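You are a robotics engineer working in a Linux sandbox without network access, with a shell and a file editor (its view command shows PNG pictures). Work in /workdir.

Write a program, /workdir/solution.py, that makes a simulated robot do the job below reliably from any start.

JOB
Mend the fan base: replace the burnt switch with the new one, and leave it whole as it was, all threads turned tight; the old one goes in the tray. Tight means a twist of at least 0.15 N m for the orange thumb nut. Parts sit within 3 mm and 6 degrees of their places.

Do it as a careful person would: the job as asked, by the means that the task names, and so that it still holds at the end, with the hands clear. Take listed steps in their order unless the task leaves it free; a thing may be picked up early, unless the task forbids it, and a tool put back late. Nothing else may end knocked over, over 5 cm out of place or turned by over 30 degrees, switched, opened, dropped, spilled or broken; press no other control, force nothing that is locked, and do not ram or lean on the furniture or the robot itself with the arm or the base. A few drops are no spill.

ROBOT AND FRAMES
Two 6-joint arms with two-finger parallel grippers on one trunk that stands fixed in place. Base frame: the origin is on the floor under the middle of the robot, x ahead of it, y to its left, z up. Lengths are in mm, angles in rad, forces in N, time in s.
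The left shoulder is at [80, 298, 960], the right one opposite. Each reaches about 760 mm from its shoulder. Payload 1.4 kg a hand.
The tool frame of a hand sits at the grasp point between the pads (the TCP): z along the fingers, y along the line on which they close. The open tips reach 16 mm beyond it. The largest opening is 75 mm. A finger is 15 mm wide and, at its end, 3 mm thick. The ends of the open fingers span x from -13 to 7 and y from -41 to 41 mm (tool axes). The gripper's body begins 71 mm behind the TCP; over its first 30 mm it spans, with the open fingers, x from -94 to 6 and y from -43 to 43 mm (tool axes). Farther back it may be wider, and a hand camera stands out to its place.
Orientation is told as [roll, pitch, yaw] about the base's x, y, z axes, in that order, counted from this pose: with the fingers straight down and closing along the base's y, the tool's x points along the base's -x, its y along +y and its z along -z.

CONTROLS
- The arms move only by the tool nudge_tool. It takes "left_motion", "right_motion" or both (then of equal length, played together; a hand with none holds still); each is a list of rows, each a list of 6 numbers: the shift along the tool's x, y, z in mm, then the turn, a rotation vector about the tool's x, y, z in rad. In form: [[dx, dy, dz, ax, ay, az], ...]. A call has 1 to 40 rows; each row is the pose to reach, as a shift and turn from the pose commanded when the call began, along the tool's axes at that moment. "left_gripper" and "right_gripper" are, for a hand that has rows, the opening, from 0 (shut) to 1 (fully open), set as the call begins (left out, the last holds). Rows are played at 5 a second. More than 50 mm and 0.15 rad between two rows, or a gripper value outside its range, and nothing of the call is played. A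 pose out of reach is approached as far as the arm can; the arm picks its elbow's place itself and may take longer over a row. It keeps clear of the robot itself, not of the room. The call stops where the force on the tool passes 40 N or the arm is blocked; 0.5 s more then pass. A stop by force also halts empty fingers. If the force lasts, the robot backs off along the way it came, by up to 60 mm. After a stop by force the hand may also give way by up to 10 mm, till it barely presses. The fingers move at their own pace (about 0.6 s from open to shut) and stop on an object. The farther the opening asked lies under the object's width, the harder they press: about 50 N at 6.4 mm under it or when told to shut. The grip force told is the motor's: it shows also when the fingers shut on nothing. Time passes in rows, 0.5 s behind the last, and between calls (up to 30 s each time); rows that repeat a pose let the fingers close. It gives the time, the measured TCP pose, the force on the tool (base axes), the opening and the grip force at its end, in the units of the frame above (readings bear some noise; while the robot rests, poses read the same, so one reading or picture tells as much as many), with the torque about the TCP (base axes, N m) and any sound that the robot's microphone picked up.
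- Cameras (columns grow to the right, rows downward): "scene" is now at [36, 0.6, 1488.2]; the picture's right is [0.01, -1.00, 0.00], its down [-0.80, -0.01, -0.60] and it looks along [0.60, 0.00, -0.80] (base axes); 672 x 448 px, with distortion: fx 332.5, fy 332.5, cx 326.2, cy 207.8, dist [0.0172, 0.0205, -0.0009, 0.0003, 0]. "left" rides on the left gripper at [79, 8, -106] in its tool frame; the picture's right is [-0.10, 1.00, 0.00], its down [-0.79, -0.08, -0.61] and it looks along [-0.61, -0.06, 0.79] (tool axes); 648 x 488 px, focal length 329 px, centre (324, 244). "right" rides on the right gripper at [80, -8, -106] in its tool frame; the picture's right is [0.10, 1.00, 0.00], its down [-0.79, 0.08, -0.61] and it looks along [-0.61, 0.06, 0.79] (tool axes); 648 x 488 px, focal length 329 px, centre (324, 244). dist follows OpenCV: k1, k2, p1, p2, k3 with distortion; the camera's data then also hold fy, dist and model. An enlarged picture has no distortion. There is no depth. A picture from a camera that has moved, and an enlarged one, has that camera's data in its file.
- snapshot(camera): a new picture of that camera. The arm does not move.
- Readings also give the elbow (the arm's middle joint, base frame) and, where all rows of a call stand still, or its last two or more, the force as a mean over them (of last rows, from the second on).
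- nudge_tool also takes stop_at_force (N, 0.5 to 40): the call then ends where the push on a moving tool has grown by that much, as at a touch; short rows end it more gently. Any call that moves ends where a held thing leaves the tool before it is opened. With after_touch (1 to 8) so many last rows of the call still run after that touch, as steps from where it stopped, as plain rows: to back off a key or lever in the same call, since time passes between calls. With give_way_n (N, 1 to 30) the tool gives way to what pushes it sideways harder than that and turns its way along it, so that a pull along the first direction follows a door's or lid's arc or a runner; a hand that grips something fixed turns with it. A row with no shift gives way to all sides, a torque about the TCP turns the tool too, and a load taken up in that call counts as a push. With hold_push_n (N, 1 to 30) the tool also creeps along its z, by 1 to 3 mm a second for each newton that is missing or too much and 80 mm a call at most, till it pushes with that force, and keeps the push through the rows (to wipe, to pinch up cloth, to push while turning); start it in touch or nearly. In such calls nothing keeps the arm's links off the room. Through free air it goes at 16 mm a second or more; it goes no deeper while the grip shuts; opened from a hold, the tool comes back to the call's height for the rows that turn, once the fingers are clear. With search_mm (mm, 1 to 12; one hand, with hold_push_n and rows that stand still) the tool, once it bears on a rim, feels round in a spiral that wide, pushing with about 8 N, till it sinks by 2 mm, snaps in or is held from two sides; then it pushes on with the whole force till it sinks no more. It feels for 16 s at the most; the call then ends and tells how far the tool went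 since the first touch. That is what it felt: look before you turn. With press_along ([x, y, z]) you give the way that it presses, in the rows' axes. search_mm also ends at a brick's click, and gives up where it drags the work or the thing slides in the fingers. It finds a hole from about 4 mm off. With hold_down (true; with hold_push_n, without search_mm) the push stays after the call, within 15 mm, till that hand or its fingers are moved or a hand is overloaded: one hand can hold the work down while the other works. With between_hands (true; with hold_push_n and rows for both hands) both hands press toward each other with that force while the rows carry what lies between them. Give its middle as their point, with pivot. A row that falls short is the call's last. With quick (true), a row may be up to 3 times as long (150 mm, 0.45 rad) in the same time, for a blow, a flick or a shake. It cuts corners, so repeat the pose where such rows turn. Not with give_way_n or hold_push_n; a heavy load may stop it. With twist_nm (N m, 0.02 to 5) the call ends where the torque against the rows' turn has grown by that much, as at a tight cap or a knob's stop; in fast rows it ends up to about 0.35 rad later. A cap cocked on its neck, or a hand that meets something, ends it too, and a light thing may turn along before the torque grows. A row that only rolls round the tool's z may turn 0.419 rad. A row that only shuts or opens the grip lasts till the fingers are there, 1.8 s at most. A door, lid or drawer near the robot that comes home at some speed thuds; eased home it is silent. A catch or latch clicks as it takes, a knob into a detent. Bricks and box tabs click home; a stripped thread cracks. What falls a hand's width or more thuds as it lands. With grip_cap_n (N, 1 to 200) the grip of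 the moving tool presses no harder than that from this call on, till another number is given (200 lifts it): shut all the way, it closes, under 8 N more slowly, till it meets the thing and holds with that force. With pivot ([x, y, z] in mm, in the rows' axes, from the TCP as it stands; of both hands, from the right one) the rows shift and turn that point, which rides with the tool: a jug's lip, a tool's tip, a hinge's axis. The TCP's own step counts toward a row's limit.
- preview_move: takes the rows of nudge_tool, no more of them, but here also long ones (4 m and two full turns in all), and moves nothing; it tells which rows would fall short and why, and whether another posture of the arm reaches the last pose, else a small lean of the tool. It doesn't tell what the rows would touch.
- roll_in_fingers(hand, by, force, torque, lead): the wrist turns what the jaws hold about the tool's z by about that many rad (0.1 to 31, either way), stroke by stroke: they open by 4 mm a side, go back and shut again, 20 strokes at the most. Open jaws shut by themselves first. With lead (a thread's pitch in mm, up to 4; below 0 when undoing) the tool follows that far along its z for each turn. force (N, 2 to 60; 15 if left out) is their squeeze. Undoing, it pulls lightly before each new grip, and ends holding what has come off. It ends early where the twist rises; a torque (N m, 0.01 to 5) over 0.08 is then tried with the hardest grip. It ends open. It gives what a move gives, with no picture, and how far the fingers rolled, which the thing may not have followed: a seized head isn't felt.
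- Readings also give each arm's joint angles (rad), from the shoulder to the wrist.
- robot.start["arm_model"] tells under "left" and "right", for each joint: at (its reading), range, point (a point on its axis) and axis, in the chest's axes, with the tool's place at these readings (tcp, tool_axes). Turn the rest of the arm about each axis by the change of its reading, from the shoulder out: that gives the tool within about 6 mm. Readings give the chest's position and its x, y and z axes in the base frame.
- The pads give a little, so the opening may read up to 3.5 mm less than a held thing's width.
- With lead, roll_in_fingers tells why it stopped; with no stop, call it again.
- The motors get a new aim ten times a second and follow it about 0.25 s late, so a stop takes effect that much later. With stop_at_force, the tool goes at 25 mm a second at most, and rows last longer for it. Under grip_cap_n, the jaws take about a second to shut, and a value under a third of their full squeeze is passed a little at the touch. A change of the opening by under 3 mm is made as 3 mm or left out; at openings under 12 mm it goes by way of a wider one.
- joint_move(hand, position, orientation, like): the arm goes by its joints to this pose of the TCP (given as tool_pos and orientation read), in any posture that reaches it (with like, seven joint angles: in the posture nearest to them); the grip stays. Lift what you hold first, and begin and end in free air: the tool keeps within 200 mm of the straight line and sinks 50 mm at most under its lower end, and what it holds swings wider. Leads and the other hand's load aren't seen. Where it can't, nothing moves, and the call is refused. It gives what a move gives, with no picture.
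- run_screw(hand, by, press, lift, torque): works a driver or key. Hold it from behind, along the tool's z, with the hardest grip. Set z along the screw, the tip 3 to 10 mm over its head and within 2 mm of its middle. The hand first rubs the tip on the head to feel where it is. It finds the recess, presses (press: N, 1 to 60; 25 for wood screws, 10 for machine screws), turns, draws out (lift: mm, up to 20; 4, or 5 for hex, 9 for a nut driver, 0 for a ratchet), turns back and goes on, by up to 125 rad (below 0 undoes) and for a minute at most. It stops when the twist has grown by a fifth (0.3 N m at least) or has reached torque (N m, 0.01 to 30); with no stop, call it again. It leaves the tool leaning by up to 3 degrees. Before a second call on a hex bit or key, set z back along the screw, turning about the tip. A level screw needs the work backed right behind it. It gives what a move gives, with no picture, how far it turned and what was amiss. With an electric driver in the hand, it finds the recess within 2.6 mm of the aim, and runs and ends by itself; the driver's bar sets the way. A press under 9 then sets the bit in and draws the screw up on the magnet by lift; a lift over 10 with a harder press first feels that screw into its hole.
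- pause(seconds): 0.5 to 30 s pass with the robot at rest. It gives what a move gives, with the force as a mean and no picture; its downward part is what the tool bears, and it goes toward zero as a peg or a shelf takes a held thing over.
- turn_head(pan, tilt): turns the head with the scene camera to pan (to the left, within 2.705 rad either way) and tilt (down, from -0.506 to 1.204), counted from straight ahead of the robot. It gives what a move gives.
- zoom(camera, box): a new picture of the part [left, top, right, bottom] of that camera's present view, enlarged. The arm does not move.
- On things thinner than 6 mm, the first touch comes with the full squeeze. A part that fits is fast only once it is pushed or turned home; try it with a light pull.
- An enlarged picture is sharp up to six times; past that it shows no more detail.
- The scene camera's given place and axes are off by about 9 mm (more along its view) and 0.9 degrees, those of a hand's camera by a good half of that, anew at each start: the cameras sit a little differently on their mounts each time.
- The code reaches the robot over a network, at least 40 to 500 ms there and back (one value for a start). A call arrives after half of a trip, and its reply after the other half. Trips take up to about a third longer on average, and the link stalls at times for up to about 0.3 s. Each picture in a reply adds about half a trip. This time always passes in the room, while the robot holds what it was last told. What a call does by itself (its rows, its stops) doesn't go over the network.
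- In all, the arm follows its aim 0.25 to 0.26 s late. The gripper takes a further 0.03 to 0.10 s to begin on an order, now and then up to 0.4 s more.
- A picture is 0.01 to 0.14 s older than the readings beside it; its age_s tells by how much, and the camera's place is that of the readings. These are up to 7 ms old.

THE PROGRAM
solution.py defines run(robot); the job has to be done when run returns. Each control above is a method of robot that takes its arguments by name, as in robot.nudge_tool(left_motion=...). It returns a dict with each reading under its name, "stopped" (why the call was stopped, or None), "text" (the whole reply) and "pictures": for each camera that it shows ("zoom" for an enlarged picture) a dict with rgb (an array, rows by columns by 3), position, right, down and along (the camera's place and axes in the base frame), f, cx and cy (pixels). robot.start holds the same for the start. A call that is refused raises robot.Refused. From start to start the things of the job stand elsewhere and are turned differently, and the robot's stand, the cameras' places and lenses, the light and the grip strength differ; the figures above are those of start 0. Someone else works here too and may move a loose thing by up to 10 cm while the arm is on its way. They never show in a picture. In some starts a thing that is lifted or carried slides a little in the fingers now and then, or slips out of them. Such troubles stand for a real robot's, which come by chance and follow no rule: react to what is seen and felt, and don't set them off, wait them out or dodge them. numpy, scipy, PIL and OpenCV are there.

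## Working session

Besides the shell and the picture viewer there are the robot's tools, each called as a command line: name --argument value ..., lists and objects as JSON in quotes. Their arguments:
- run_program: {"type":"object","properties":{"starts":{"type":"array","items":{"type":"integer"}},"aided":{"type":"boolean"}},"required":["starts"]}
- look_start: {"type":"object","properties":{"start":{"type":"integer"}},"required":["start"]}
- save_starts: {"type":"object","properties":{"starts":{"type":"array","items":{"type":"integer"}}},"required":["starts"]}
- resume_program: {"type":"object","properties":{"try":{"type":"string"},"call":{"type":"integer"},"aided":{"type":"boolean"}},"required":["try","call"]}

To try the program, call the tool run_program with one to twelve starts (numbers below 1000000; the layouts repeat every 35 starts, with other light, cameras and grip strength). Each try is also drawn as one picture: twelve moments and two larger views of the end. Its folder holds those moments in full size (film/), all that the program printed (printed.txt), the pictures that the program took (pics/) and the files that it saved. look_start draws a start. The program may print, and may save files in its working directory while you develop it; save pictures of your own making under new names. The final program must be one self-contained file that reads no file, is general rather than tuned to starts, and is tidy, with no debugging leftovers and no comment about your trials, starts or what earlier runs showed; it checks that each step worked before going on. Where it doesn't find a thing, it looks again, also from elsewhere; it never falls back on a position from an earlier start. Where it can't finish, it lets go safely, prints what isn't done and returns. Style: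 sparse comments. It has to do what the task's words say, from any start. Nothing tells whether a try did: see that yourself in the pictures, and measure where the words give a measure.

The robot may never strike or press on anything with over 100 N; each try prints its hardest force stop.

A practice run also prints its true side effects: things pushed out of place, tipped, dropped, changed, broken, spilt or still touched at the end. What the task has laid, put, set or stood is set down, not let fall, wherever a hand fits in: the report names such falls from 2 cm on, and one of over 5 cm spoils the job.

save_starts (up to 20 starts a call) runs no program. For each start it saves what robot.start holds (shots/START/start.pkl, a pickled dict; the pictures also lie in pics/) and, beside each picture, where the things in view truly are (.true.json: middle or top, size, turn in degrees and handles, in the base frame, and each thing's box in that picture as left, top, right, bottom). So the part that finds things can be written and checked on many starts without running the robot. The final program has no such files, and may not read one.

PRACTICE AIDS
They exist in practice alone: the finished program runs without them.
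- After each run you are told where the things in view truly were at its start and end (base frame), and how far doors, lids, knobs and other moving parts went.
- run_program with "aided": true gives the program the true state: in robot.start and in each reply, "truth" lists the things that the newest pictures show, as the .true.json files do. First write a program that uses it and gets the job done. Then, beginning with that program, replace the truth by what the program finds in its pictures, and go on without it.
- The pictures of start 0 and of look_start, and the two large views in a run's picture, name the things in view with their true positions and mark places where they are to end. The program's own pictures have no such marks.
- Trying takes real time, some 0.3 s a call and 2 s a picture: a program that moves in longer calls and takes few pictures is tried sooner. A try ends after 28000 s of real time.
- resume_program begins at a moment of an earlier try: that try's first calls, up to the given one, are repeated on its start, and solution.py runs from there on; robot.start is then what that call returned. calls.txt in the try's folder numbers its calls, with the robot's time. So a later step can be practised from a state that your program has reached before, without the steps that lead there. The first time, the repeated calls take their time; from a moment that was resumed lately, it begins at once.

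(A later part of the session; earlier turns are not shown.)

```bash
cd /workdir && wc -l src/*.py dev/*.py && cat src/a_geom.py src/b_kin.py src/c_vis.py
```

```text
   233 src/a_geom.py
   105 src/b_kin.py
   257 src/c_vis.py
   122 src/d_body.py
   168 src/e_parts.py
   165 src/f_arm.py
   331 src/g_room.py
   250 src/h_plan.py
   220 src/i_hands.py
   207 src/j_job.py
    59 dev/ba.py
    86 dev/devlog.py
    31 dev/exp0.py
    36 dev/exp1.py
    14 dev/exp2.py
     8 dev/io_.py
   100 dev/kin.py
   109 dev/lib.py
    15 dev/m1.py
    31 dev/m2.py
    54 dev/m3.py
    23 dev/m4.py
    29 dev/m5.py
    22 dev/m6.py
     8 dev/m7.py
    16 dev/main.py
    77 dev/mock.py
    21 dev/models.py
    12 dev/mont.py
    18 dev/summ.py
    11 dev/t1.py
    23 dev/t2.py
    29 dev/t3.py
    37 dev/t4.py
    21 dev/t5.py
    28 dev/t6.py
    31 dev/t7.py
     9 dev/t8.py
     6 dev/t9.py
   209 dev/vis.py
  3231 total
"""Replaces the burnt switch of the fan base. Lengths in mm, angles in rad, poses as 4 x 4 matrices."""
import copy
import itertools

import cv2
import numpy as np
from scipy import ndimage
from scipy.spatial import ConvexHull
from scipy.spatial.transform import Rotation

UP = np.array([0., 0., 1.])
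DEG = np.pi / 180


class Trouble(Exception):
    """A step did not work."""


# ---------------------------------------------------------------- geometry

def rot(v):
    return cv2.Rodrigues(np.array(v, float))[0]


def rotvec(R):
    return Rotation.from_matrix(R).as_rotvec()


def rz(a):
    c, s = np.cos(a), np.sin(a)
    return np.array([[c, -s, 0], [s, c, 0], [0, 0, 1.]])


def ry(a):
    c, s = np.cos(a), np.sin(a)
    return np.array([[c, 0, s], [0, 1., 0], [-s, 0, c]])


def rx(a):
    c, s = np.cos(a), np.sin(a)
    return np.array([[1., 0, 0], [0, c, -s], [0, s, c]])


def pose(R=None, p=(0, 0, 0)):
    T = np.eye(4)
    if R is not None:
        T[:3, :3] = R
    T[:3, 3] = p
    return T


def shift(x=0., y=0., z=0.):
    return pose(None, (x, y, z))


def twist(x):
    return pose(rot(x[3:]), x[:3])


def twists(X):
    T = np.tile(np.eye(4), (len(X), 1, 1))
    T[:, :3, :3], T[:, :3, 3] = Rotation.from_rotvec(X[:, 3:]).as_matrix(), X[:, :3]
    return T


def untwist(T):
    return np.r_[T[:3, 3], rotvec(T[:3, :3])]


def inv(T):
    return pose(T[:3, :3].T, -T[:3, :3].T @ T[:3, 3])


def adjoint(T):
    R, p = T[:3, :3], T[:3, 3]
    return np.block([[R, np.cross(p, R.T).T], [np.zeros((3, 3)), R]])


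def spread_about(frame, sigmas):
    """The covariance of a twist whose parts are independent in the given frame."""
    A = adjoint(frame) * sigmas
    return A @ A.T


def apply(T, P):
    return np.asarray(P, float) @ T[:3, :3].T + T[:3, 3]


def unit(v):
    return np.asarray(v, float) / np.linalg.norm(v)


def wrap(a):
    return (a + np.pi) % (2 * np.pi) - np.pi


def heading(T):
    return np.arctan2(T[1, 0] - T[0, 1], T[0, 0] + T[1, 1])


def tilt(T):
    return np.arccos(np.clip(T[2, 2], -1, 1))


def levelled(T):
    return pose(rz(heading(T)), T[:3, 3])


def turned(T, a):
    """The pose turned about the vertical through its own origin."""
    return pose(rz(a) @ T[:3, :3], T[:3, 3])


def raised(T, h):
    return shift(z=h) @ T


def swing(a, b):
    """The least turn that takes direction a to direction b."""
    axis = np.cross(a, b)
    angle = np.arctan2(np.linalg.norm(axis), a @ b)
    return rot(unit(axis if np.linalg.norm(axis) > 1e-9 else np.cross(a, np.roll(a, 1))) * angle)


def gap(A, B):
    """How far apart two poses are, as a length and an angle."""
    return np.linalg.norm(A[:3, 3] - B[:3, 3]), np.linalg.norm(rotvec(A[:3, :3].T @ B[:3, :3]))


def blend(A, B, t):
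    return pose(A[:3, :3] @ rot(rotvec(A[:3, :3].T @ B[:3, :3]) * t), A[:3, 3] + (B[:3, 3] - A[:3, 3]) * t)


def between(A, B, step=20., turn=0.1):
    d, a = gap(A, B)
    n = int(max(1, np.ceil(d / step), np.ceil(a / turn)))
    return [blend(A, B, i / n) for i in range(1, n + 1)]


def span(half, step):
    n = int(np.ceil(half / step - 1e-6))
    return np.arange(-n, n + 1) * step


def grid_moves(xs=(0,), ys=(0,), zs=(0,), turns=(0,)):
    g = np.array(np.meshgrid(xs, ys, zs, turns, indexing='ij'), float).reshape(4, -1)
    M = np.tile(np.eye(4), (g.shape[1], 1, 1))
    M[:, :3, 3] = g[:3].T
    M[:, 0, 0] = M[:, 1, 1] = np.cos(g[3])
    M[:, 1, 0], M[:, 0, 1] = np.sin(g[3]), -np.sin(g[3])
    return M


def outline(hx, hy, z, cut=0., at=(0, 0)):
    """The corners of a level rectangle, anticlockwise, cut off if so asked."""
    pts = [(hx, hy - cut), (hx - cut, hy), (cut - hx, hy), (-hx, hy - cut)] if cut else [(hx, hy), (-hx, hy)]
    pts = np.r_[pts, np.negative(pts)] + at
    return np.c_[pts, np.full(len(pts), float(z))]


class Solid:
    """A convex body."""

    def __init__(self, corners, planes=None):
        self.corners = np.asarray(corners, float)
        self.planes = np.unique(ConvexHull(self.corners).equations.round(6), axis=0) if planes is None else planes
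        self.middle = self.corners.mean(0)
        self.radius = np.linalg.norm(self.corners - self.middle, axis=1).max()

    def at(self, T):
        return Solid(apply(T, self.corners), self.planes @ inv(T))

    def distance(self, P):
        return (P @ self.planes[:, :3].T + self.planes[:, 3]).max(-1)

    def entry(self, eye, rays, slack=0.):
        """After how many of its lengths each ray meets the body; infinite if it misses."""
        a = self.planes[:, :3] @ eye + self.planes[:, 3] - slack
        b = rays @ self.planes[:, :3].T
        t = -a / np.where(np.abs(b) < 1e-9, 1e-9, b)
        enter = np.where(b < 0, t, 0).max(-1)
        return np.where(enter < np.where(b >= 0, t, np.inf).min(-1), enter, np.inf)

    def hides(self, eye, P, slack=0.):
        return self.entry(eye, P - eye, slack) < 1

    def skin(self, step):
        """Points all over the surface."""
        pts = [self.corners]
        for a, b, c in self.corners[ConvexHull(self.corners).simplices]:
            n = int(np.ceil(max(np.linalg.norm(b - a), np.linalg.norm(c - a), np.linalg.norm(c - b)) / step))
            i, j = np.triu_indices(n + 1)
            pts.append(a + np.outer(i / n, b - a) + np.outer(1 - j / n, c - a))
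        pts = np.concatenate(pts)
        return pts[np.unique(np.round(pts / (0.7 * step)), axis=0, return_index=True)[1]]


def block(hx, hy, z0, z1, at=(0, 0), cut=0.):
    return Solid(np.r_[outline(hx, hy, z0, cut, at), outline(hx, hy, z1, cut, at)])


def post(r, z0, z1, at=(0, 0)):
    return block(r, r, z0, z1, at, 0.586 * r)


def prism(r, z0, z1, at=(0, 0), bevel=0., n=16):
    a = np.arange(n) * 2 * np.pi / n
    rings = [(r, z0), (r, z1 - bevel), (r - bevel, z1)] if bevel else [(r, z0), (r, z1)]
    return Solid(np.concatenate([np.c_[at[0] + s * np.cos(a), at[1] + s * np.sin(a), np.full(n, z)] for s, z in rings]))


def rod(a, b, r):
    return post(r, -r / 2, np.linalg.norm(b - a) + r / 2).at(pose(swing(UP, unit(b - a)), a))


def walls(outer, inner, depth):
    sides = [np.array([outer[i - 1], outer[i], inner[i - 1], inner[i]]) for i in range(len(outer))]
    return [Solid(np.r_[top, top - depth * UP]) for top in sides]


def placed(solids, T):
    return [s.at(T) for s in solids]


def clearance(P, solids, enough=30.):
    """The least distance from the points to the solids, up to enough."""
    best = enough
    middle = (P.min(0) + P.max(0)) / 2
    radius = np.linalg.norm(P.max(0) - middle)
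    for s in solids:
        if s.distance(middle) < radius + best:
            best = min(best, s.distance(P).min())
    return best


# ---------------------------------------------------------------- the robot's build

SIDE = {'left': 1., 'right': -1.}
FINGERS_DOWN = np.diag([-1., 1., -1.])
# A nearly straight elbow spoils the force readings, so it stays bent.
Q_LOW = np.array([-1.9, -1.47, 0.58, -1.47, 0.2, -2.])
Q_HIGH = np.array([1.9, 2., 2.9, 1.48, 2.94, 2.])
Q_REST = np.array([-0.8, 0.05, 1.55, 1.35, np.pi / 2, 0.])
UPPER_ARM, FOREARM, FOREARM_ANGLE, WRIST = 264., np.hypot(245, 60), np.arctan2(60, 245), 74.
WRIST_TO_TCP = np.array([44., 0., 166.3])
TOLD_MOUNT = {'left': pose(rot([-0.4962, -0.5473, 1.6021]), [79.47, 7.77, -105.6]),
              'right': pose(rot([-0.5332, -0.4836, 1.4159]), [79.47, -7.77, -105.6])}


def shoulder(hand):
    return np.array([60., 300. * SIDE[hand], 960.])


def tool_axes(yaw, lean=0.):
    """Fingers down and turned by yaw, with their tips leaning ahead by lean."""
    return rz(yaw) @ ry(-lean) @ FINGERS_DOWN


def arm_points(hand, q):
    """The tool's pose, and the places of the elbow and the two wrist joints."""
    s = SIDE[hand]
    A = rz(-s * q[0])
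    rise = np.pi / 2 - q[1]
    fore = rise - q[2] + FOREARM_ANGLE
    pitch = q[1] + q[2] + q[3] - np.pi / 2
    links = np.array([[20 + UPPER_ARM * np.cos(rise), 0, UPPER_ARM * np.sin(rise)],
                      [FOREARM * np.cos(fore), 0, FOREARM * np.sin(fore)],
                      [WRIST * np.cos(pitch), 0, -WRIST * np.sin(pitch)]])
    joints = shoulder(hand) + np.cumsum(links, 0) @ A.T
    R = A @ ry(pitch - np.pi / 2) @ rx(s * (q[4] - np.pi / 2)) @ rz(s * q[5]) @ FINGERS_DOWN
    return pose(R, joints[2] + R @ WRIST_TO_TCP), joints


def forward(hand, q):
    return arm_points(hand, q)[0]


def solve_arm(hand, T, least_bend=0.):
    """The joint angles for one tool pose or many; out of reach, the elbow has its least bend."""
    s, R = SIDE[hand], T[..., :3, :3]
    w = T[..., :3, 3] - R @ WRIST_TO_TCP - shoulder(hand)
    azimuth = np.arctan2(w[..., 1], w[..., 0])
    c, n = np.cos(azimuth)[..., None], np.sin(azimuth)[..., None]
    ahead, aside, up = c * R[..., 0, :] + n * R[..., 1, :], c * R[..., 1, :] - n * R[..., 0, :], R[..., 2, :]
    pitch = np.arctan2(-up[..., 2], ahead[..., 2])
    x, z = np.hypot(w[..., 0], w[..., 1]) - 20. - WRIST * np.cos(pitch), w[..., 2] + WRIST * np.sin(pitch)
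    bend = np.arccos(np.clip((x * x + z * z - UPPER_ARM ** 2 - FOREARM ** 2) / (2 * UPPER_ARM * FOREARM), -1, np.cos(least_bend)))
    lift = np.pi / 2 - np.arctan2(z, x) - np.arctan2(FOREARM * np.sin(bend), UPPER_ARM + FOREARM * np.cos(bend))
    elbow = bend + FOREARM_ANGLE
    hinge = -np.sin(pitch)[..., None] * ahead - np.cos(pitch)[..., None] * up
    return np.stack([-s * azimuth, lift, elbow, pitch - lift - elbow + np.pi / 2,
                     np.pi / 2 + s * np.arcsin(np.clip(aside[..., 2], -1, 1)), s * np.arctan2(hinge[..., 1], hinge[..., 0])], -1)


def jacobian(hand, q):
    """The tool's motion, in its own axes, for each joint's."""
    back = inv(forward(hand, q))
    return np.array([untwist(back @ forward(hand, q + 1e-4 * e)) / 1e-4 for e in np.eye(6)]).T


# z, the back edge's x, and the thickness
FINGER_PROFILE = [(16., -4.5, 3.), (-10., -30., 7.5), (-34., -55., 17.), (-49., -92., 25.), (-66., -94., 25.)]


def finger_piece(a, b, side):
    return Solid([(x, side * y, z) for z, back, thick in (a, b) for x in (back, 6.5) for y in (0, thick)])


def finger_skin():
    z = np.r_[16:-10:-4, -10:-66:-6]
    heights, backs, thicknesses = np.transpose(FINGER_PROFILE[::-1])
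    return np.concatenate([np.c_[x, y, z] for x in (np.interp(z, heights, backs), 6.5 + 0 * z)
                           for y in (np.interp(z, heights, thicknesses), 0 * z)])


FINGER = {side: [finger_piece(a, b, side) for a, b in zip(FINGER_PROFILE, FINGER_PROFILE[1:])] for side in (1, -1)}
FINGER_SKIN = finger_skin()
PALM = [block(50, 45, -101, -62, (-44, 0)), post(32, -170, -101, (-44, 0))]
PALM_SKIN = np.concatenate([s.skin(24) for s in PALM + [block(50, 8, -128, -112, (30, 0))]])
CAMERA_SKIN = block(15, 11, -17, 1).skin(16)


def hand_solids(width):
    return PALM + [s.at(shift(y=side * width / 2)) for side in (1, -1) for s in FINGER[side]]


def hand_skin(hand, width):
    finger = FINGER_SKIN + [0, width / 2, 0]
    return np.concatenate([finger, finger * [1, -1, 1], PALM_SKIN, apply(TOLD_MOUNT[hand], CAMERA_SKIN)])


def arm_solids(hand, T):
    elbow, hinge, wrist = arm_points(hand, solve_arm(hand, T))[1]
    return [rod(shoulder(hand), elbow, 55), rod(elbow, hinge, 50), rod(hinge, wrist, 45)] + placed(hand_solids(75), T)


SHELF = block(165, 430, 500, 850)
TRUNK = [SHELF, post(50, 850, 1450)] + [post(58, 850, 990, shoulder(hand)[:2]) for hand in SIDE]


# ---------------------------------------------------------------- pictures

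LAYERS = {'grey': lambda r, g, b: (r + g + b) / 3, 'dark': lambda r, g, b: -np.maximum(np.maximum(r, g), b),
          'pale': lambda r, g, b: np.minimum(r, b), 'orange': lambda r, g, b: r - b, 'blue': lambda r, g, b: b - r,
          'red': lambda r, g, b: r - g}


def ratio(a, b):
    return (a - b) / (a + b + 8)


TINTS = {'blue': lambda r, g, b: (ratio(b, r) - 0.16) / 0.07,
         'red': lambda r, g, b: (ratio(r, g) - ratio(g, b) - 0.16) / 0.08,
         'orange': lambda r, g, b: np.minimum(ratio(g, b) - 0.28, ratio(r, g) - 0.06) / 0.05,
         'dark': lambda r, g, b: (0.5 - np.maximum(r, b) / np.percentile(g, 85)) / 0.15}


class View:
    """A picture. told is the camera's place as the robot gives it, cam the best estimate of it."""

    def __init__(self, pic):
        self.rgb = np.ascontiguousarray(pic['rgb'])
        self.f, self.c = float(pic['f']), np.array([pic['cx'], pic['cy']], float) - 0.5
        if pic.get('dist') is not None:
            lens = np.array([[self.f, 0, self.c[0]], [0, pic.get('fy', self.f), self.c[1]], [0, 0, 1]])
            flat = lens.copy()
            flat[1, 1] = self.f
            maps = cv2.initUndistortRectifyMap(lens, np.array(pic['dist'], float), None, flat, self.rgb.shape[1::-1], cv2.CV_32FC1)
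            self.rgb = cv2.remap(self.rgb, *maps, cv2.INTER_LINEAR, borderMode=cv2.BORDER_REPLICATE)
        self.h, self.w = self.rgb.shape[:2]
        self.channels = cv2.GaussianBlur(self.rgb.astype(np.float32), (0, 0), 0.7).transpose(2, 0, 1)
        axes = np.c_[pic['right'], pic['down'], pic['along']]
        self.told = pose(Rotation.from_matrix(axes).as_matrix(), pic['position'])
        self.cam = self.told
        self.hand = []
        self.cache = {}

    def project(self, Pc):
        Pc = np.asarray(Pc, float)
        return Pc[..., :2] / np.maximum(Pc[..., 2:], 1.) * self.f + self.c

    def pixel(self, P):
        return self.project(apply(inv(self.cam), P))

    def rays(self, uv):
        uv = (np.asarray(uv, float) - self.c) / self.f
        return np.concatenate([uv, np.ones(uv.shape[:-1] + (1,))], -1)

    def on_plane(self, uv, z):
        d = self.rays(uv) @ self.cam[:3, :3].T
        return self.cam[:3, 3] + d * ((z - self.cam[2, 3]) / np.minimum(d[..., 2:], -1e-3))

    def inside(self, uv, margin=2):
        return (uv > margin).all(-1) & (uv < np.array([self.w, self.h]) - 1 - margin).all(-1)

    def shows(self, Pc, blockers=()):
        """Which points, given in the camera's frame, are in plain sight."""
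        seen = self.inside(self.project(Pc)) & (Pc[:, 2] > 10)
        for s in self.hand:
            seen &= ~s.hides(np.zeros(3), Pc, 0.5)
        for s in blockers:
            seen &= ~s.hides(np.zeros(3), Pc, -0.3)
        return seen

    def box(self, P, margin):
        """The part of the picture to enlarge so that it shows these points, with a margin in mm."""
        Pc = apply(inv(self.cam), P)
        uv, size = self.project(Pc), np.array([self.w, self.h])
        share = (np.ptp(uv, axis=0) + 2 * margin * self.f / max(Pc[:, 2].min(), 50)) / size
        half = size * np.clip(share.max(), 1 / 6, 1) / 2
        middle = np.clip((uv.min(0) + uv.max(0)) / 2, half, size - half)
        return [int(round(x)) for x in np.r_[middle - half, middle + half]]

    def layer(self, name):
        if name not in self.cache:
            self.cache[name] = LAYERS[name](*self.channels)
        return self.cache[name]

    def tint(self, name):
        """From -1 to 1, how surely each pixel has this colour."""
        if (name,) not in self.cache:
            self.cache[name, ] = np.clip(TINTS[name](*self.channels), -1, 1).astype(np.float32)
        return self.cache[name, ]

    def mask(self, solids, grow=0):
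        """The pixels that solids in the room cover."""
        mask = np.zeros((self.h, self.w), np.uint8)
        for s in placed(solids, inv(self.cam)):
            if s.corners[:, 2].min() > 1:
                cv2.fillConvexPoly(mask, cv2.convexHull(self.project(s.corners).round().astype(np.int32)), 1)
            else:
                coarse = np.moveaxis(np.mgrid[0:self.h:4, 0:self.w:4][::-1], 0, 2) + 1.5
                mask |= cv2.resize(np.isfinite(s.entry(np.zeros(3), self.rays(coarse))).astype(np.uint8), (self.w, self.h))
        return cv2.dilate(mask, np.ones((2 * grow + 1,) * 2, np.uint8)) > 0

    def slopes(self, name, blur):
        if (name, blur) not in self.cache:
            im = cv2.GaussianBlur(self.layer(name), (0, 0), blur)
            g = np.dstack([cv2.Sobel(im, cv2.CV_32F, 1, 0), cv2.Sobel(im, cv2.CV_32F, 0, 1)]) * (blur / 8)
            self.cache[name, blur] = g / (np.linalg.norm(g, axis=2, keepdims=True) + 4)
        return self.cache[name, blur]

    def sample(self, name, uv):
        uv = np.asarray(uv, np.float32)
        flat = uv.reshape(-1, uv.shape[-2], 2)
        return cv2.remap(self.layer(name), flat[..., 0], flat[..., 1], cv2.INTER_LINEAR,
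                         borderMode=cv2.BORDER_REPLICATE).reshape(uv.shape[:-1])


class Edges:
    """Points along a thing's edges: place, direction, the side on which the layer is higher, and that layer."""

    def __init__(self):
        self.P, self.D, self.B, self.layer = np.zeros((0, 3)), np.zeros((0, 3)), np.zeros((0, 3)), np.zeros(0, 'U6')

    def add(self, P, D, B, layer):
        self.P = np.r_[self.P, P]
        self.D = np.r_[self.D, np.broadcast_to(D, P.shape)]
        self.B = np.r_[self.B, np.broadcast_to(B, P.shape)]
        self.layer = np.r_[self.layer, np.broadcast_to(layer, len(P))]
        return self

    def line(self, a, b, high=(0, 0, 0), layer='grey', n=8):
        a, b = np.array(a, float), np.array(b, float)
        t = (np.arange(n)[:, None] + 0.75) / (n + 0.5)
        return self.add(a + (b - a) * t, unit(b - a), np.array(high, float), layer)

    def loop(self, corners, inward, layer='grey', step=4.):
        """A level outline; inward is 1 if the inside is higher, -1 if lower, 0 if it may be either."""
        for a, b in zip(corners, np.roll(corners, -1, 0)):
            self.line(a, b, inward * np.cross(UP, unit(b - a)), layer, max(2, int(np.linalg.norm(b - a) / step + 0.3)))
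        return self

    def ring(self, middle, r, inward, layer='grey', n=24):
        a = np.arange(n) * 2 * np.pi / n
        out = np.c_[np.cos(a), np.sin(a), 0 * a]
        return self.add(middle + r * out, np.cross(UP, out), -inward * out, layer)

    def join(self, other, T=np.eye(4)):
        return self.add(apply(T, other.P), other.D @ T[:3, :3].T, other.B @ T[:3, :3].T, other.layer)

    def only(self, keep):
        return Edges().add(self.P[keep], self.D[keep], self.B[keep], self.layer[keep])

    def thinned(self, most):
        return self.only(np.arange(len(self.P)) % (1 + len(self.P) // most) == 0)

    def seen(self, view, T, blockers=()):
        """The part in plain sight, with the thing at T and the blockers in the camera's frame."""
        return self.only(view.shows(apply(T, self.P), blockers))


def edge_normals(view, e, T):
    Pc = apply(T, e.P)
    t = view.project(Pc + e.D @ T[:3, :3].T * 0.1) - view.project(Pc)
    return np.c_[-t[:, 1], t[:, 0]] / np.maximum(np.linalg.norm(t, axis=1, keepdims=True), 1e-9)


def edge_motion(view, e, T, n):
    """How far each point moves across its edge in the picture for each part of a twist."""
    Pc = apply(T, e.P)
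    G = np.c_[n, -(n * Pc[:, :2]).sum(1) / Pc[:, 2]] * (view.f / Pc[:, 2:]) @ T[:3, :3]
    return np.c_[G, np.cross(e.P, G)]


def match_edges(view, e, T, reach):
    """For each point: the best step in the picture within reach, the edge's normal and a weight."""
    Pc, n = apply(T, e.P), edge_normals(view, e, T)
    uv, t = view.project(Pc), n[:, ::-1] * [1, -1]
    sign = np.sign(((view.project(Pc + e.B @ T[:3, :3].T * 0.1) - uv) * n).sum(1))[:, None]
    s = span(np.ceil(reach) + 1, 0.5)
    grid = uv[:, None, None] + span(1.5, 1.5)[:, None, None] * t[:, None, None] + s[:, None] * n[:, None, None]
    profile = np.zeros((len(uv), len(s)))
    for name in set(e.layer):
        profile[e.layer == name] = view.sample(name, grid[e.layer == name]).mean(1)
    g, s = profile[:, 2:] - profile[:, :-2], s[1:-1]
    g = np.where(sign == 0, np.abs(g), g * sign) * view.inside(uv)[:, None]
    peak = np.zeros_like(g)
    peak[:, 1:-1] = g[:, 1:-1] * ((g[:, 1:-1] >= g[:, :-2]) & (g[:, 1:-1] > g[:, 2:]) & (g[:, 1:-1] > 2))
    i, j = np.arange(len(g)), np.argmax(np.sqrt(np.abs(peak)) * np.exp(-0.5 * (s / reach) ** 2), 1)
    top, j = peak[i, j], np.clip(j, 1, len(s) - 2)
    a, b, c = g[i, j - 1], g[i, j], g[i, j + 1]
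    off = s[j] + np.clip(0.25 * (a - c) / np.minimum(a - 2 * b + c, -1e-6), -0.5, 0.5)
    return uv + n * off[:, None], n, top / (top + 8.)


class Fit:
    """Moves a model (T takes it to the camera's frame) onto the picture's edges.

    spread is the covariance of the twist from the pose that was expected."""

    def __init__(self, view, e, T, reaches, spread, expected=None):
        expected = T if expected is None else expected
        stiff = np.linalg.inv(np.diag(np.square(spread)) if np.ndim(spread) == 1 else spread)
        self.T, self.share, self.count, self.info = T, 0., 0, np.zeros((6, 6))
        if len(e.P) < 6:
            return
        for reach in reaches:
            q, n, w = match_edges(view, e, T, reach)
            scale = max(0.5, reach / 3)
            for _ in range(3):
                r = ((view.project(apply(T, e.P)) - q) * n).sum(1)
                J = edge_motion(view, e, T, n)
                weight = w / (1 + (r / scale) ** 2) ** 2 / (4 * scale ** 2)
                self.info = J.T @ (J * weight[:, None])
                T = T @ twist(np.linalg.solve(self.info + stiff, -J.T @ (weight * r) - stiff @ untwist(inv(expected) @ T)))
        self.good = (np.abs(r) < max(0.8, reaches[-1] / 3)) & (w > 0)
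        self.T, self.share, self.count = T, self.good.mean(), int(self.good.sum())


def score_poses(view, e, Ts, blur=1.5):
    """How well the model's edges agree with the picture at each of many poses, from 0 to 1."""
    if len(e.P) == 0:
        return np.zeros(len(Ts))
    scores = []
    P, D, B = (x.astype(np.float32) for x in (e.P, e.D, e.B))
    for chunk in np.array_split(np.asarray(Ts, np.float32), 1 + len(Ts) * max(len(P), 16) // 300000):
        Rt = chunk[:, :3, :3].transpose(0, 2, 1)
        Pc, Dc, Bc = P @ Rt + chunk[:, None, :3, 3], D @ Rt, B @ Rt
        xy = Pc[..., :2] / np.maximum(Pc[..., 2:], 1)
        t = Dc[..., :2] - xy * Dc[..., 2:]
        n = t[..., ::-1] * np.float32([-1, 1]) / (np.linalg.norm(t, axis=2, keepdims=True) + 1e-9)
        sign = np.sign((n * (Bc[..., :2] - xy * Bc[..., 2:])).sum(2))
        uv = (xy * view.f + view.c).astype(np.float32)
        total = 0
        for name in set(e.layer):
            k = e.layer == name
            s = (cv2.remap(view.slopes(name, blur), uv[:, k, 0], uv[:, k, 1], cv2.INTER_LINEAR) * n[:, k]).sum(2)
            total = total + (np.where(sign[:, k] == 0, s, np.maximum(s * sign[:, k], 0)) ** 2).sum(1)
        scores.append(total / len(P))
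    return np.concatenate(scores)


def best_pose(view, e, Ts, blur=1.5):
    return Ts[score_poses(view, e.thinned(120), Ts, blur).argmax()]


def finger_edges(width):
    e = Edges()
    for side in (1, -1):
        flip, out = np.array([1, side, 1]), np.array([0, side, 0])
        for a, b, sign, n in [((5.9, 3.45, 11.9), (5.85, 6.88, -7.1), 1, 10), ((6.23, 8.51, -14.1), (6.21, 19.86, -41.1), 1, 14),
                              ((6.57, 0.03, 16), (-4.64, -0.06, 16), -1, 5), ((-4.64, -0.06, 16), (-17.05, 0, 2.9), -1, 8),
                              ((-17.05, 0, 2.9), (-31.94, 0.94, -14.1), -1, 12)]:
            e.line(a * flip + out * width / 2, b * flip + out * width / 2, sign * out, n=n)
        e.line((6.57, side * (width / 2 + 0.3), 14.9), (6.57, side * (width / 2 + 2.2), 14.9), UP, n=3)
    return e


def find_mount(view, hand, width):
    """Where a hand's camera truly sits in the tool frame, from the outline of the fingers."""
    e, told = finger_edges(width), inv(TOLD_MOUNT[hand])
    T = best_pose(view, e, grid_moves(span(14, 1), span(14, 1), span(24, 3)) @ told)
    fit = Fit(view, e, T, [4, 3, 2, 2], (8, 8, 8, .007, .007, .007), told)
    return inv(fit.T), fit.share
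```

```bash
cd /workdir && cat src/d_body.py src/e_parts.py
```

```text
# ---------------------------------------------------------------- finding shapes in pictures

class Shape:
    """Convex pieces, each with its colour (None: its edges are not looked for), and marks on them."""

    def __init__(self, pieces, step, marks=None, rough=0.1):
        self.pieces, self.marks, self.rough = pieces, marks or Edges(), rough
        self.solids, self.colours = [s for s, _ in pieces], np.array([c or '' for _, c in pieces])
        self.corners = np.concatenate([s.corners for s in self.solids])
        self.middle = (self.corners.min(0) + self.corners.max(0)) / 2
        self.radius = np.linalg.norm(self.corners - self.middle, axis=1).max()
        rows = []
        for k in np.flatnonzero(self.colours):
            hull = ConvexHull(self.solids[k].corners)
            normals = hull.equations[:, :3]
            for (i, j), other in np.ndenumerate(hull.neighbors):
                if other > i and normals[i] @ normals[other] < 0.999:
                    a, b = hull.points[np.sort(np.delete(hull.simplices[i], j))]
                    n = max(1, round(np.linalg.norm(b - a) / step))
                    rows += [np.r_[a + (b - a) * (m + 0.75) / (n + 0.5), unit(b - a), normals[i], normals[other], k] for m in range(n)]
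        self.rows = np.reshape(rows, (-1, 13))

    def edges(self, eye):
        """The outlines, folds and marks that are seen from a point."""
        P, D, N1, N2, owner = np.split(self.rows, [3, 6, 9, 12], 1)
        sight = (eye - P) / np.linalg.norm(eye - P, axis=1, keepdims=True)
        a, b = (sight * N1).sum(1), (sight * N2).sum(1)
        rim = a * b < 0
        fold = (np.minimum(a, b) > 0.2) & ((N1 * N2).sum(1) < 0.6)
        P, D, out, colour, rim = (x[rim | fold] for x in (P, D, N1 + N2, self.colours[owner[:, 0].astype(int)], rim))
        plain = rim & (colour != 'grey')
        for s, c in self.pieces:
            plain &= ~((colour == c) & np.isfinite(s.entry(eye, P + 0.7 * out - eye)))
        e = Edges().add(P, D, -out * plain[:, None], np.where(plain, colour, 'grey')).join(self.marks)
        return e.only(~np.any([s.hides(eye, e.P, -0.15) for s in self.solids], 0))

    def paint(self, T, rays):
        """The colour that each of the camera's rays meets, with the shape at T in the camera's frame."""
        depth = np.array([s.entry(inv(T)[:3, 3], rays @ T[:3, :3]) for s in self.solids])
        return np.where(np.isfinite(depth.min(0)), self.colours[depth.argmin(0)], '')


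def track(view, shape, expected, spread, blockers=()):
    """Fits a shape that is expected at a pose, within the spread; all is in the camera's frame."""
    def edges(T):
        return shape.edges(inv(T)[:3, 3]).seen(view, T, placed(blockers, T @ inv(expected)))

    e = edges(expected)
    if len(e.P) < 12:
        return Fit(view, Edges(), expected, [], spread)
    root = np.linalg.cholesky(spread + 1e-10 * np.eye(6))
    J = edge_motion(view, e, expected, edge_normals(view, e, expected)) @ root
    sizes, modes = np.linalg.eigh(J.T @ J / len(J))
    sizes, modes = np.sqrt(np.maximum(sizes[2:], 1e-6)), root @ modes[:, 2:]
    step = 1.5
    while np.prod(2 * np.floor(2.5 * sizes / step) + 1) > 5000:
        step *= 1.15
    grid = np.reshape(np.meshgrid(*[span(np.floor(2.5 * s / step), 1) * step / s for s in sizes]), (4, -1)).T
    tries = expected @ twists(grid @ modes.T)
    scores = score_poses(view, e.thinned(140), tries, round(max(1., 0.6 * step), 1)) * np.exp(-0.015 * (grid ** 2).sum(1))
    fine = max(np.clip(view.f / 600, 1, 1.6), 1.5 * shape.rough * view.f / apply(expected, shape.middle)[2])
    fits = []
    for _ in range(3):
        k = scores.argmax()
        rough = Fit(view, edges(tries[k]), tries[k], [2 * step + 3, 1.5 * step + 2, step + 2], 3 * spread, expected)
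        fits.append(Fit(view, edges(rough.T), rough.T, np.array([4, 3, 2, 2]) * fine, 2 * spread, expected))
        scores[np.linalg.norm((grid - grid[k]) * sizes, axis=1) < 2.5 * step] = 0
        if fits[-1].share > 0.7:
            break
    return max(fits, key=lambda fit: fit.share * fit.count)


def window(view, shape, T, size, n):
    """A square grid of pixels round a shape, so many of its radii wide."""
    middle = apply(T, shape.middle)
    line = (np.arange(n) - (n - 1) / 2) * size * shape.radius * view.f / middle[2] / n
    return (view.project(middle) + np.dstack(np.meshgrid(line, line))).astype(np.float32)


def tints_in(view, shape, uv, depth, blockers):
    """The picture's colours on a grid of pixels; 0 where something stands before that depth."""
    clear = view.shows(view.rays(uv).reshape(-1, 3) * depth, blockers).reshape(uv.shape[:2])
    blur = max(0.3, (uv[0, 1, 0] - uv[0, 0, 0]) / 2.5)
    return {c: cv2.remap(cv2.GaussianBlur(view.tint(c), (0, 0), blur), uv, None, cv2.INTER_LINEAR) * clear
            for c in set(shape.colours) & set(TINTS)}


def stencil(painted, colour):
    """Weights that favour the colour where it is painted and its absence just outside."""
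    own = (painted == colour).astype(np.float32)
    around = cv2.dilate(own, np.ones((5, 5))) * (painted == '')
    return (own - 0.5 * around) * (0.5 if colour == 'dark' else 1)


def likeness(view, shape, T, blockers=()):
    """From -1 to 1, how well the picture's colours agree with the shape at T."""
    uv = window(view, shape, T, 2.4, 40)
    painted = shape.paint(T, view.rays(uv))
    tints = tints_in(view, shape, uv, apply(T, shape.middle)[2] - 0.5 * shape.radius, blockers)
    pairs = [(stencil(painted, c) * (t != 0), t) for c, t in tints.items()]
    return sum((w * t).sum() for w, t in pairs) / (sum(np.abs(w).sum() for w, _ in pairs) + 10)


def likely_poses(view, shape, tries, blockers=(), count=4):
    """Slides each of the poses, which share a middle, over the picture's colours, and gives the best few."""
    middle = apply(tries[0], shape.middle)
    uv = window(view, shape, tries[0], 4.8, 56)
    tints = tints_in(view, shape, uv, middle[2] - shape.radius, blockers)
    rays = view.rays(uv[14:42, 14:42])
    found = []
    for T in tries:
        painted = shape.paint(T, rays)
        scores = sum(cv2.matchTemplate(t.astype(np.float32), stencil(painted, c).astype(np.float32), cv2.TM_CCORR) for c, t in tints.items())
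        _, score, _, at = cv2.minMaxLoc(scores)
        found.append((score, shift(*(np.array(at) - 14) * 4.8 * shape.radius / 56) @ T))
    best = []
    for _, T in sorted(found, key=lambda pair: -pair[0]):
        if len(best) < count and all(gap(T, other)[1] > 0.4 for other in best):
            best.append(T)
    return best


# ---------------------------------------------------------------- the things

STUDS = [(-56., 68.), (56., -68.)]
HALF_TURN = pose(rz(np.pi))
SOCKET = pose(rz(-np.pi / 2), (0, -4, 39))
X_AXIS, Y_AXIS = np.eye(3)[:2]
PITCH, THREAD = 1., 6.


def housing_shape():
    outer, inner = outline(90, 100, 80, 20), outline(86.8, 96.8, 80, 18.4)
    solids = walls(outer, inner, 62) + [block(90, 100, 12, 24, cut=20), block(105, 135, 0, 12), block(23, 54, 24, 30.7),
                                        block(9, 12.5, 30, 39, (0, -4)), post(4.8, 30, 50, (0, 19))]
    marks = Edges().loop(outer, 1, 'pale').loop(inner, -1, 'pale').loop(outline(105, 135, 12), 1, 'orange', 8)
    marks.loop(outline(23, 54, 30.7), -1, 'pale', 6).loop(outline(9.05, 12.55, 39, at=(0, -4)), 1, step=2)
    for x in (1, -1):
        solids.append(block(22, 16, 12, 66, (0, 116 * x)))
        for y in (1, -1):
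            solids += [post(5.8, 24, 76, (56 * x, 68 * y)), post(5.4, 24, 66 if x == y else 60, (33 * x, 46 * y))]
            marks.ring(np.array([56 * x, 68 * y, 76]), 6, 1, 'pale', 12)
    return Shape([(s, None) for s in solids] + [(prism(2.95, 76, 88.7, at, 0.6, 12), 'orange') for at in STUDS], 2, marks)


def switch_shape(body, top, button):
    """The origin is under the middle of the body, x along the button, with the plug below."""
    along = pose(ry(np.pi / 2), (0, 0, 8))
    plug = Solid(np.r_[outline(8.2, 4.1, 0.5), outline(8.2, 4.1, -5.7), outline(7.1, 3, -7.1)])
    return Shape([(block(11, 8, 0, 16), body), (block(10.15, 8.2, 12.2, 16.3, (1.15, 0)), top), (plug, 'dark'),
                  (prism(4.55, 15.3, 23.2, bevel=0.8).at(along), button), (prism(2.1, 10, 16, n=8).at(along), top)], 1.5)


def cover_shape():
    marks = Edges()
    for x, y in STUDS:
        marks.ring(np.array([x, y, 0]), 4.5, 0, n=12)
    return Shape([(block(85.5, 95.5, -4, 0, cut=17.7), 'dark'), (block(18.5, 56, -1, 41), 'dark')], 4, marks)


def battery_shape():
    return Shape([(block(12, 48.5, 0, 52), 'dark'), (block(8.1, 40, 51, 52.2), 'orange')], 3)


def carrier_shape():
    marks = Edges().ring(np.array([33, 46, 0]), 3.8, 0, n=12).ring(np.array([-33, -46, 0]), 3.8, 0, n=12)
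    return Shape([(block(42, 58, -3, 0), 'dark'), (block(15.3, 52, -1, 11), 'dark')], 4, marks)


def tray_shape():
    rim = outline(60.3, 45.5, 28, 7)
    solids = walls(rim, outline(55, 40, 28, 6), 28) + [block(56, 41, 0, 4, cut=6)]
    return Shape([(s, None) for s in solids], 4, Edges().loop(rim, 1, 'red'))


def leaflet_shape():
    a, b, c, d = [-96, 210, 2], [-96, -210, 2], [55, -210, 265], [55, 210, 265]
    marks = Edges().line(a, b, UP, n=24).line(b, c, Y_AXIS, n=16).line(c, d, -UP, n=24).line(d, a, -Y_AXIS, n=16)
    return Shape([(Solid([a, b, c, d, [97, 210, 0], [97, -210, 0]]), None)], 4, marks)


class Thing:
    """Something in the room; pose is where it was last seen or put."""

    def __init__(self, name, shape, at=None):
        self.name, self.shape, self.pose = name, shape, at

    @property
    def solids(self):
        return [] if self.pose is None else placed(self.shape.solids, self.pose)

    @property
    def middle(self):
        return apply(self.pose, self.shape.middle)


class Part(Thing):
    """A thing that is carried.

    downs: the directions that may point down when it lies. holds: for each way of gripping it, the point between
    the pads, the line on which they close, the width there and how far ahead of the TCP that point lies.
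    twins: how many turns about its z look alike. lift: how far it goes straight up from its seat.
    mouth: how high it stands when it just misses its seat. push: the force that seats it."""

    def __init__(self, name, shape, colour, downs, holds, squeeze, lift, mouth, push, twins=1, step=10 * DEG):
        super().__init__(name, shape)
        self.colour, self.twins, self.step = colour, twins, step
        self.squeeze, self.lift, self.mouth, self.push = squeeze, lift, mouth, push
        self.holds, self.small = holds, shape.radius < 30
        self.skin = np.concatenate([s.skin(6 if self.small else 16) for s in shape.solids])
        self.home = self.arm = self.in_hand = self.width = None
        self.reserved = []
        self.seated, self.lost, self.turns = True, False, 0.
        self.rests, self.slack = zip(*[self.resting(unit(down)) for down in downs])
        self.ring = round(2 * np.pi / step)
        grips, widths = [], []
        for point, axis, width, ahead in holds:
            for y in (axis, -axis):
                for angle in np.arange(self.ring) * step:
                    z = rot(y * angle) @ (X_AXIS if y[2] else -UP)
                    R = np.c_[np.cross(y, z), y, z]
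                    grips.append(pose(R, point - R @ [1, 0, ahead]))
                    widths.append(width)
        self.grips, self.widths = np.array(grips), np.array(widths)
        self.usable = np.array([clearance(apply(G, hand_skin('left', self.opening(w))), shape.solids, 5) > 1
                                for G, w in zip(grips, widths)])

    def opening(self, width):
        return min(75., width + (14 if self.small else 22))

    def resting(self, down):
        """Its pose when it lies on the face nearest to down, and how far off that it may be let go."""
        hull = Solid(self.shape.corners)
        normal = hull.planes[(hull.planes[:, :3] @ down).argmax(), :3]
        R = swing(normal, -UP)
        centre = max(self.shape.solids, key=lambda s: np.ptp(s.corners, axis=0).prod()).middle
        P = (self.shape.corners - centre) @ R.T
        height = -P[:, 2].min()
        foot = ConvexHull(P[P[:, 2] < 0.4 - height, :2])
        return pose(R, height * UP - R @ centre), 0.55 * np.arctan2(-foot.equations[:, 2].max(), height)

    def slack_at(self, T):
        return self.slack[np.argmax([rest[2, :3] @ T[2, :3] for rest in self.rests])]

    def grip_centre(self, axis):
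        return np.array(max(self.holds, key=lambda hold: abs(hold[1] @ axis))[0], float)

    def matches(self, view, fit, blockers=()):
        """Whether a fit shows this part."""
        if fit.count < 20 or fit.share < 0.3:
            return False
        like = likeness(view, self.shape, fit.T, blockers)
        trace('matches', self, fit, like)  # DEV
        return like + fit.share > (0.6 if self.colour == 'dark' else 0.75)

    def nearest_twin(self, T, like):
        return min((T @ pose(rz(2 * np.pi * k / self.twins)) for k in range(self.twins)), key=lambda W: gap(W, like)[1])


def make_switch(name, shape, colour):
    holds = [((0, 0, 8.5), Y_AXIS, 16, 12.5), ((6.1, 0, 8), X_AXIS, 34, 12.5), ((0, 0, 4.6), UP, 23.3, 12.5)]
    return Part(name, shape, colour, [-UP, Y_AXIS, -Y_AXIS, UP, -X_AXIS], holds, 30, 45, 7.1, 28, step=5 * DEG)


def make_nut(name):
    holds = [((0, 0, 7.5), rz(a) @ X_AXIS, 25.5, 13.5) for a in (0, 60 * DEG, 120 * DEG)] + [((0, 0, 7.5), UP, 15, 8.)]
    shape, side = Shape([(prism(12.55, 0.5, 13.8, n=24), 'orange')], 2, rough=0.3), rz(97.5 * DEG) @ X_AXIS
    return Part(name, shape, 'orange', [-UP, UP, side], holds, 25, 30, 8.7, 4, 12, 5 * DEG)


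def make_cover():
    return Part('cover', cover_shape(), 'dark', [-UP], [((0, 0, 25), X_AXIS, 37, 0.)], 40, 55, 12.7, 8, 2)


def make_battery():
    holds = [((0, 0, 32), X_AXIS, 24, 2.), ((0, 0, 26), UP, 52, 8.)]
    return Part('battery', battery_shape(), 'dark', [-UP, X_AXIS, -X_AXIS, Y_AXIS, -Y_AXIS], holds, 40, 40, 11, 25, 2)


def make_carrier():
    return Part('carrier', carrier_shape(), 'dark', [-UP], [((0, 0, 6), X_AXIS, 30.6, 13.)], 40, 40, 6, 8, 2)


def make_stack():
    """The battery, sitting so tight in its carrier that they move as one."""
    battery, carrier = battery_shape(), carrier_shape()
    shape = Shape(battery.pieces + carrier.pieces, 3.5, carrier.marks)
    return Part('battery with carrier', shape, 'dark', [-UP], [((0, 0, 32), X_AXIS, 24, 2.)], 40, 40, 6, 8, 2)
```

```bash
cd /workdir && cat src/f_arm.py
```

```text
# ---------------------------------------------------------------- one arm

STIFFNESS = 2.2


class Arm:
    """Moves an arm by true poses. Its readings are off by joint angles and a shift, which pictures keep track of."""

    def __init__(self, robot, hand):
        self.robot, self.hand = robot, hand
        self.mount = TOLD_MOUNT[hand]
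        self.error = np.zeros(9)
        self.doubt = np.diag(np.square([.02, .02, .02, .04, .04, .04, 8, 8, 11]))
        self.fixed_at = None
        self.trim = np.zeros(6)
        self.heard = ''
        self.resting = False
        self.aim, self.shunned = None, []
        self.take(robot.start)
        self.cmd = self.reading

    def take(self, reply):
        h = self.hand
        self.reply = reply  # DEV
        self.reading = pose(Rotation.from_euler('xyz', reply[h + '_orientation']).as_matrix() @ FINGERS_DOWN, reply[h + '_tool_pos'])
        self.width = reply[h + '_width']
        self.force = np.array(reply.get(h + '_mean force', reply[h + '_wrist_force']), float)
        self.torque = np.array(reply[h + '_ft_torque'], float)
        self.heard += reply.get('heard') or ''

    def true_of(self, reading):
        return shift(*self.error[6:]) @ forward(self.hand, solve_arm(self.hand, reading) + self.error[:6])

    def joints_for(self, T, least_bend=0.):
        return solve_arm(self.hand, shift(*-self.error[6:]) @ T, least_bend) - self.error[:6]

    def pose_at(self, q):
        return shift(*self.error[6:]) @ forward(self.hand, q + self.error[:6])

    def reading_for(self, T):
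        return forward(self.hand, self.joints_for(T))

    @property
    def pose(self):
        return self.true_of(self.reading)

    def spare(self, T):
        """The least travel that any joint has left at a pose; negative out of reach."""
        q = self.joints_for(T)
        return np.minimum(q - Q_LOW, Q_HIGH - q).min(-1)

    def rows(self, commands):
        return {self.hand + '_motion': [untwist(inv(self.cmd) @ P).tolist() for P in commands]}

    def send(self, commands, grip=None, **options):
        if grip is not None:
            options[self.hand + '_gripper'] = float(np.clip(grip / 75, 0, 1))
        self.resting = False
        for i in range(0, len(commands), 40):
            part = commands[i:i + 40]
            reply = self.robot.nudge_tool(**self.rows(part), **options)
            self.take(reply)
            short = any(key.startswith(self.hand) and 'out of reach' in key for key in reply)
            self.cmd = part[-1]
            trace('send', self, len(part), grip, options)  # DEV
            if reply['stopped'] or short:
                self.cmd, self.trim = self.reading, np.zeros(6)
                raise Trouble(f"the {self.hand} arm: {reply['stopped'] or 'out of reach'}")

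    def follow(self, poses, grip=None, wait=0, rest=0, step=25., turn=0.12, **options):
        """Goes through true poses on straight lines, after wait rows and before rest rows of standing still."""
        commands, last = [self.cmd] * wait, self.cmd
        for T in poses:
            R = self.reading_for(T)
            commands += between(last, pose(rot(self.trim[3:]) @ R[:3, :3], R[:3, 3] + self.trim[:3]), step, turn)
            last = commands[-1]
        self.send(commands + [last] * rest, grip, **options)

    def shut(self, force):
        self.send([self.cmd] * 2, 0, grip_cap_n=force)

    def open(self, width):
        self.send([self.cmd] * 2, width)

    def miss(self, T):
        now = self.pose
        return np.r_[T[:3, 3] - now[:3, 3], rotvec(T[:3, :3] @ now[:3, :3].T)]

    def settle(self, T, near=0.7, tries=4):
        """Goes to a pose and trims the command until the readings agree with it."""
        self.follow([T], rest=1)
        for _ in range(tries):
            miss = self.miss(T)
            if np.linalg.norm(miss[:3]) < near and np.linalg.norm(miss[3:]) < near * 1.2 * DEG:
                break
            self.trim = np.clip(self.trim + 0.8 * miss, *np.outer([-1, 1], [12, 12, 12, .06, .06, .06]))
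            self.follow([T])

    def sink(self, T, depth, push, step=2., steer=0.5):
        """Goes down from T in steps until the upward force reaches push; gives the pose then aimed at."""
        for down in np.arange(step, depth + step, step):
            self.follow([raised(T, -down)])
            if self.force[2] > push:
                break
            self.trim[:2] += steer * self.miss(T)[:2]
        return raised(T, -down)

    def relax(self, bears=0.):
        """Moves the command up or down until about that upward force is left."""
        self.send([raised(self.cmd, np.clip((self.force[2] - bears) / STIFFNESS, -15, 15))])

    def picture(self, box=None):
        if box is None:
            view = View(self.robot.snapshot(camera=self.hand)['pictures'][self.hand])
        else:
            view = View(self.robot.zoom(camera=self.hand, box=box)['pictures']['zoom'])
        self.reading = view.reading = view.told @ inv(TOLD_MOUNT[self.hand])
        view.cam = self.pose @ self.mount
        view.hand = placed(hand_solids(self.width), inv(self.mount))
        return view

    def close_up(self, P, margin):
        """An enlarged picture of some points in the room."""
        frame = copy.copy(self.frame)
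        frame.cam = self.pose @ self.mount
        return self.picture(frame.box(P, margin))

    def calibrate(self, view):
        self.frame = view
        for _ in range(3):
            mount, share = find_mount(view, self.hand, self.width)
            trace('mount', self, mount, share)  # DEV
            if share > 0.5:
                self.mount = mount
                return True
            view = self.picture()
        return False

    def sight(self, view, shape, place, blockers, loose=np.zeros((6, 6)), good=lambda fit: fit.count > 40 and fit.share > 0.4):
        """Corrects the arm's error by a thing in the view, whose place is known but for the covariance loose.

        Gives where the thing then is, or None if it is not seen."""
        doubt = self.doubt.copy()
        if self.fixed_at is not None:
            d, a = gap(self.fixed_at, view.reading)
            doubt += np.diag(np.square([.003] * 6 + [0.7] * 3)) * (0.2 + min(d / 100 + a, 3.))
        tool = self.true_of(view.reading)
        q = solve_arm(self.hand, view.reading) + self.error[:6]
        J = -adjoint(inv(place) @ tool) @ np.c_[jacobian(self.hand, q), np.r_[tool[:3, :3].T, np.zeros((3, 3))]]
        own, back = J @ doubt @ J.T, inv(tool @ self.mount)
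        fit = track(view, shape, back @ place, own + loose, placed(blockers, back))
        trace('sight', self, view, fit, back @ place, shape)  # DEV
        if not good(fit):
            return None
        place = place @ twist(loose @ np.linalg.solve(own + loose, untwist(inv(back @ place) @ fit.T)))
        for _ in range(3):
            seen = self.true_of(view.reading) @ self.mount @ fit.T
            self.error += doubt @ J.T @ np.linalg.solve(own, untwist(inv(place) @ seen))
        noise = np.linalg.inv(fit.info + 1e-9 * np.eye(6)) + loose + 1e-3 * own
        self.doubt = np.linalg.inv(np.linalg.inv(doubt) + J.T @ np.linalg.solve(noise, J))
        self.fixed_at = view.reading
        view.cam = self.true_of(view.reading) @ self.mount
        return place
```

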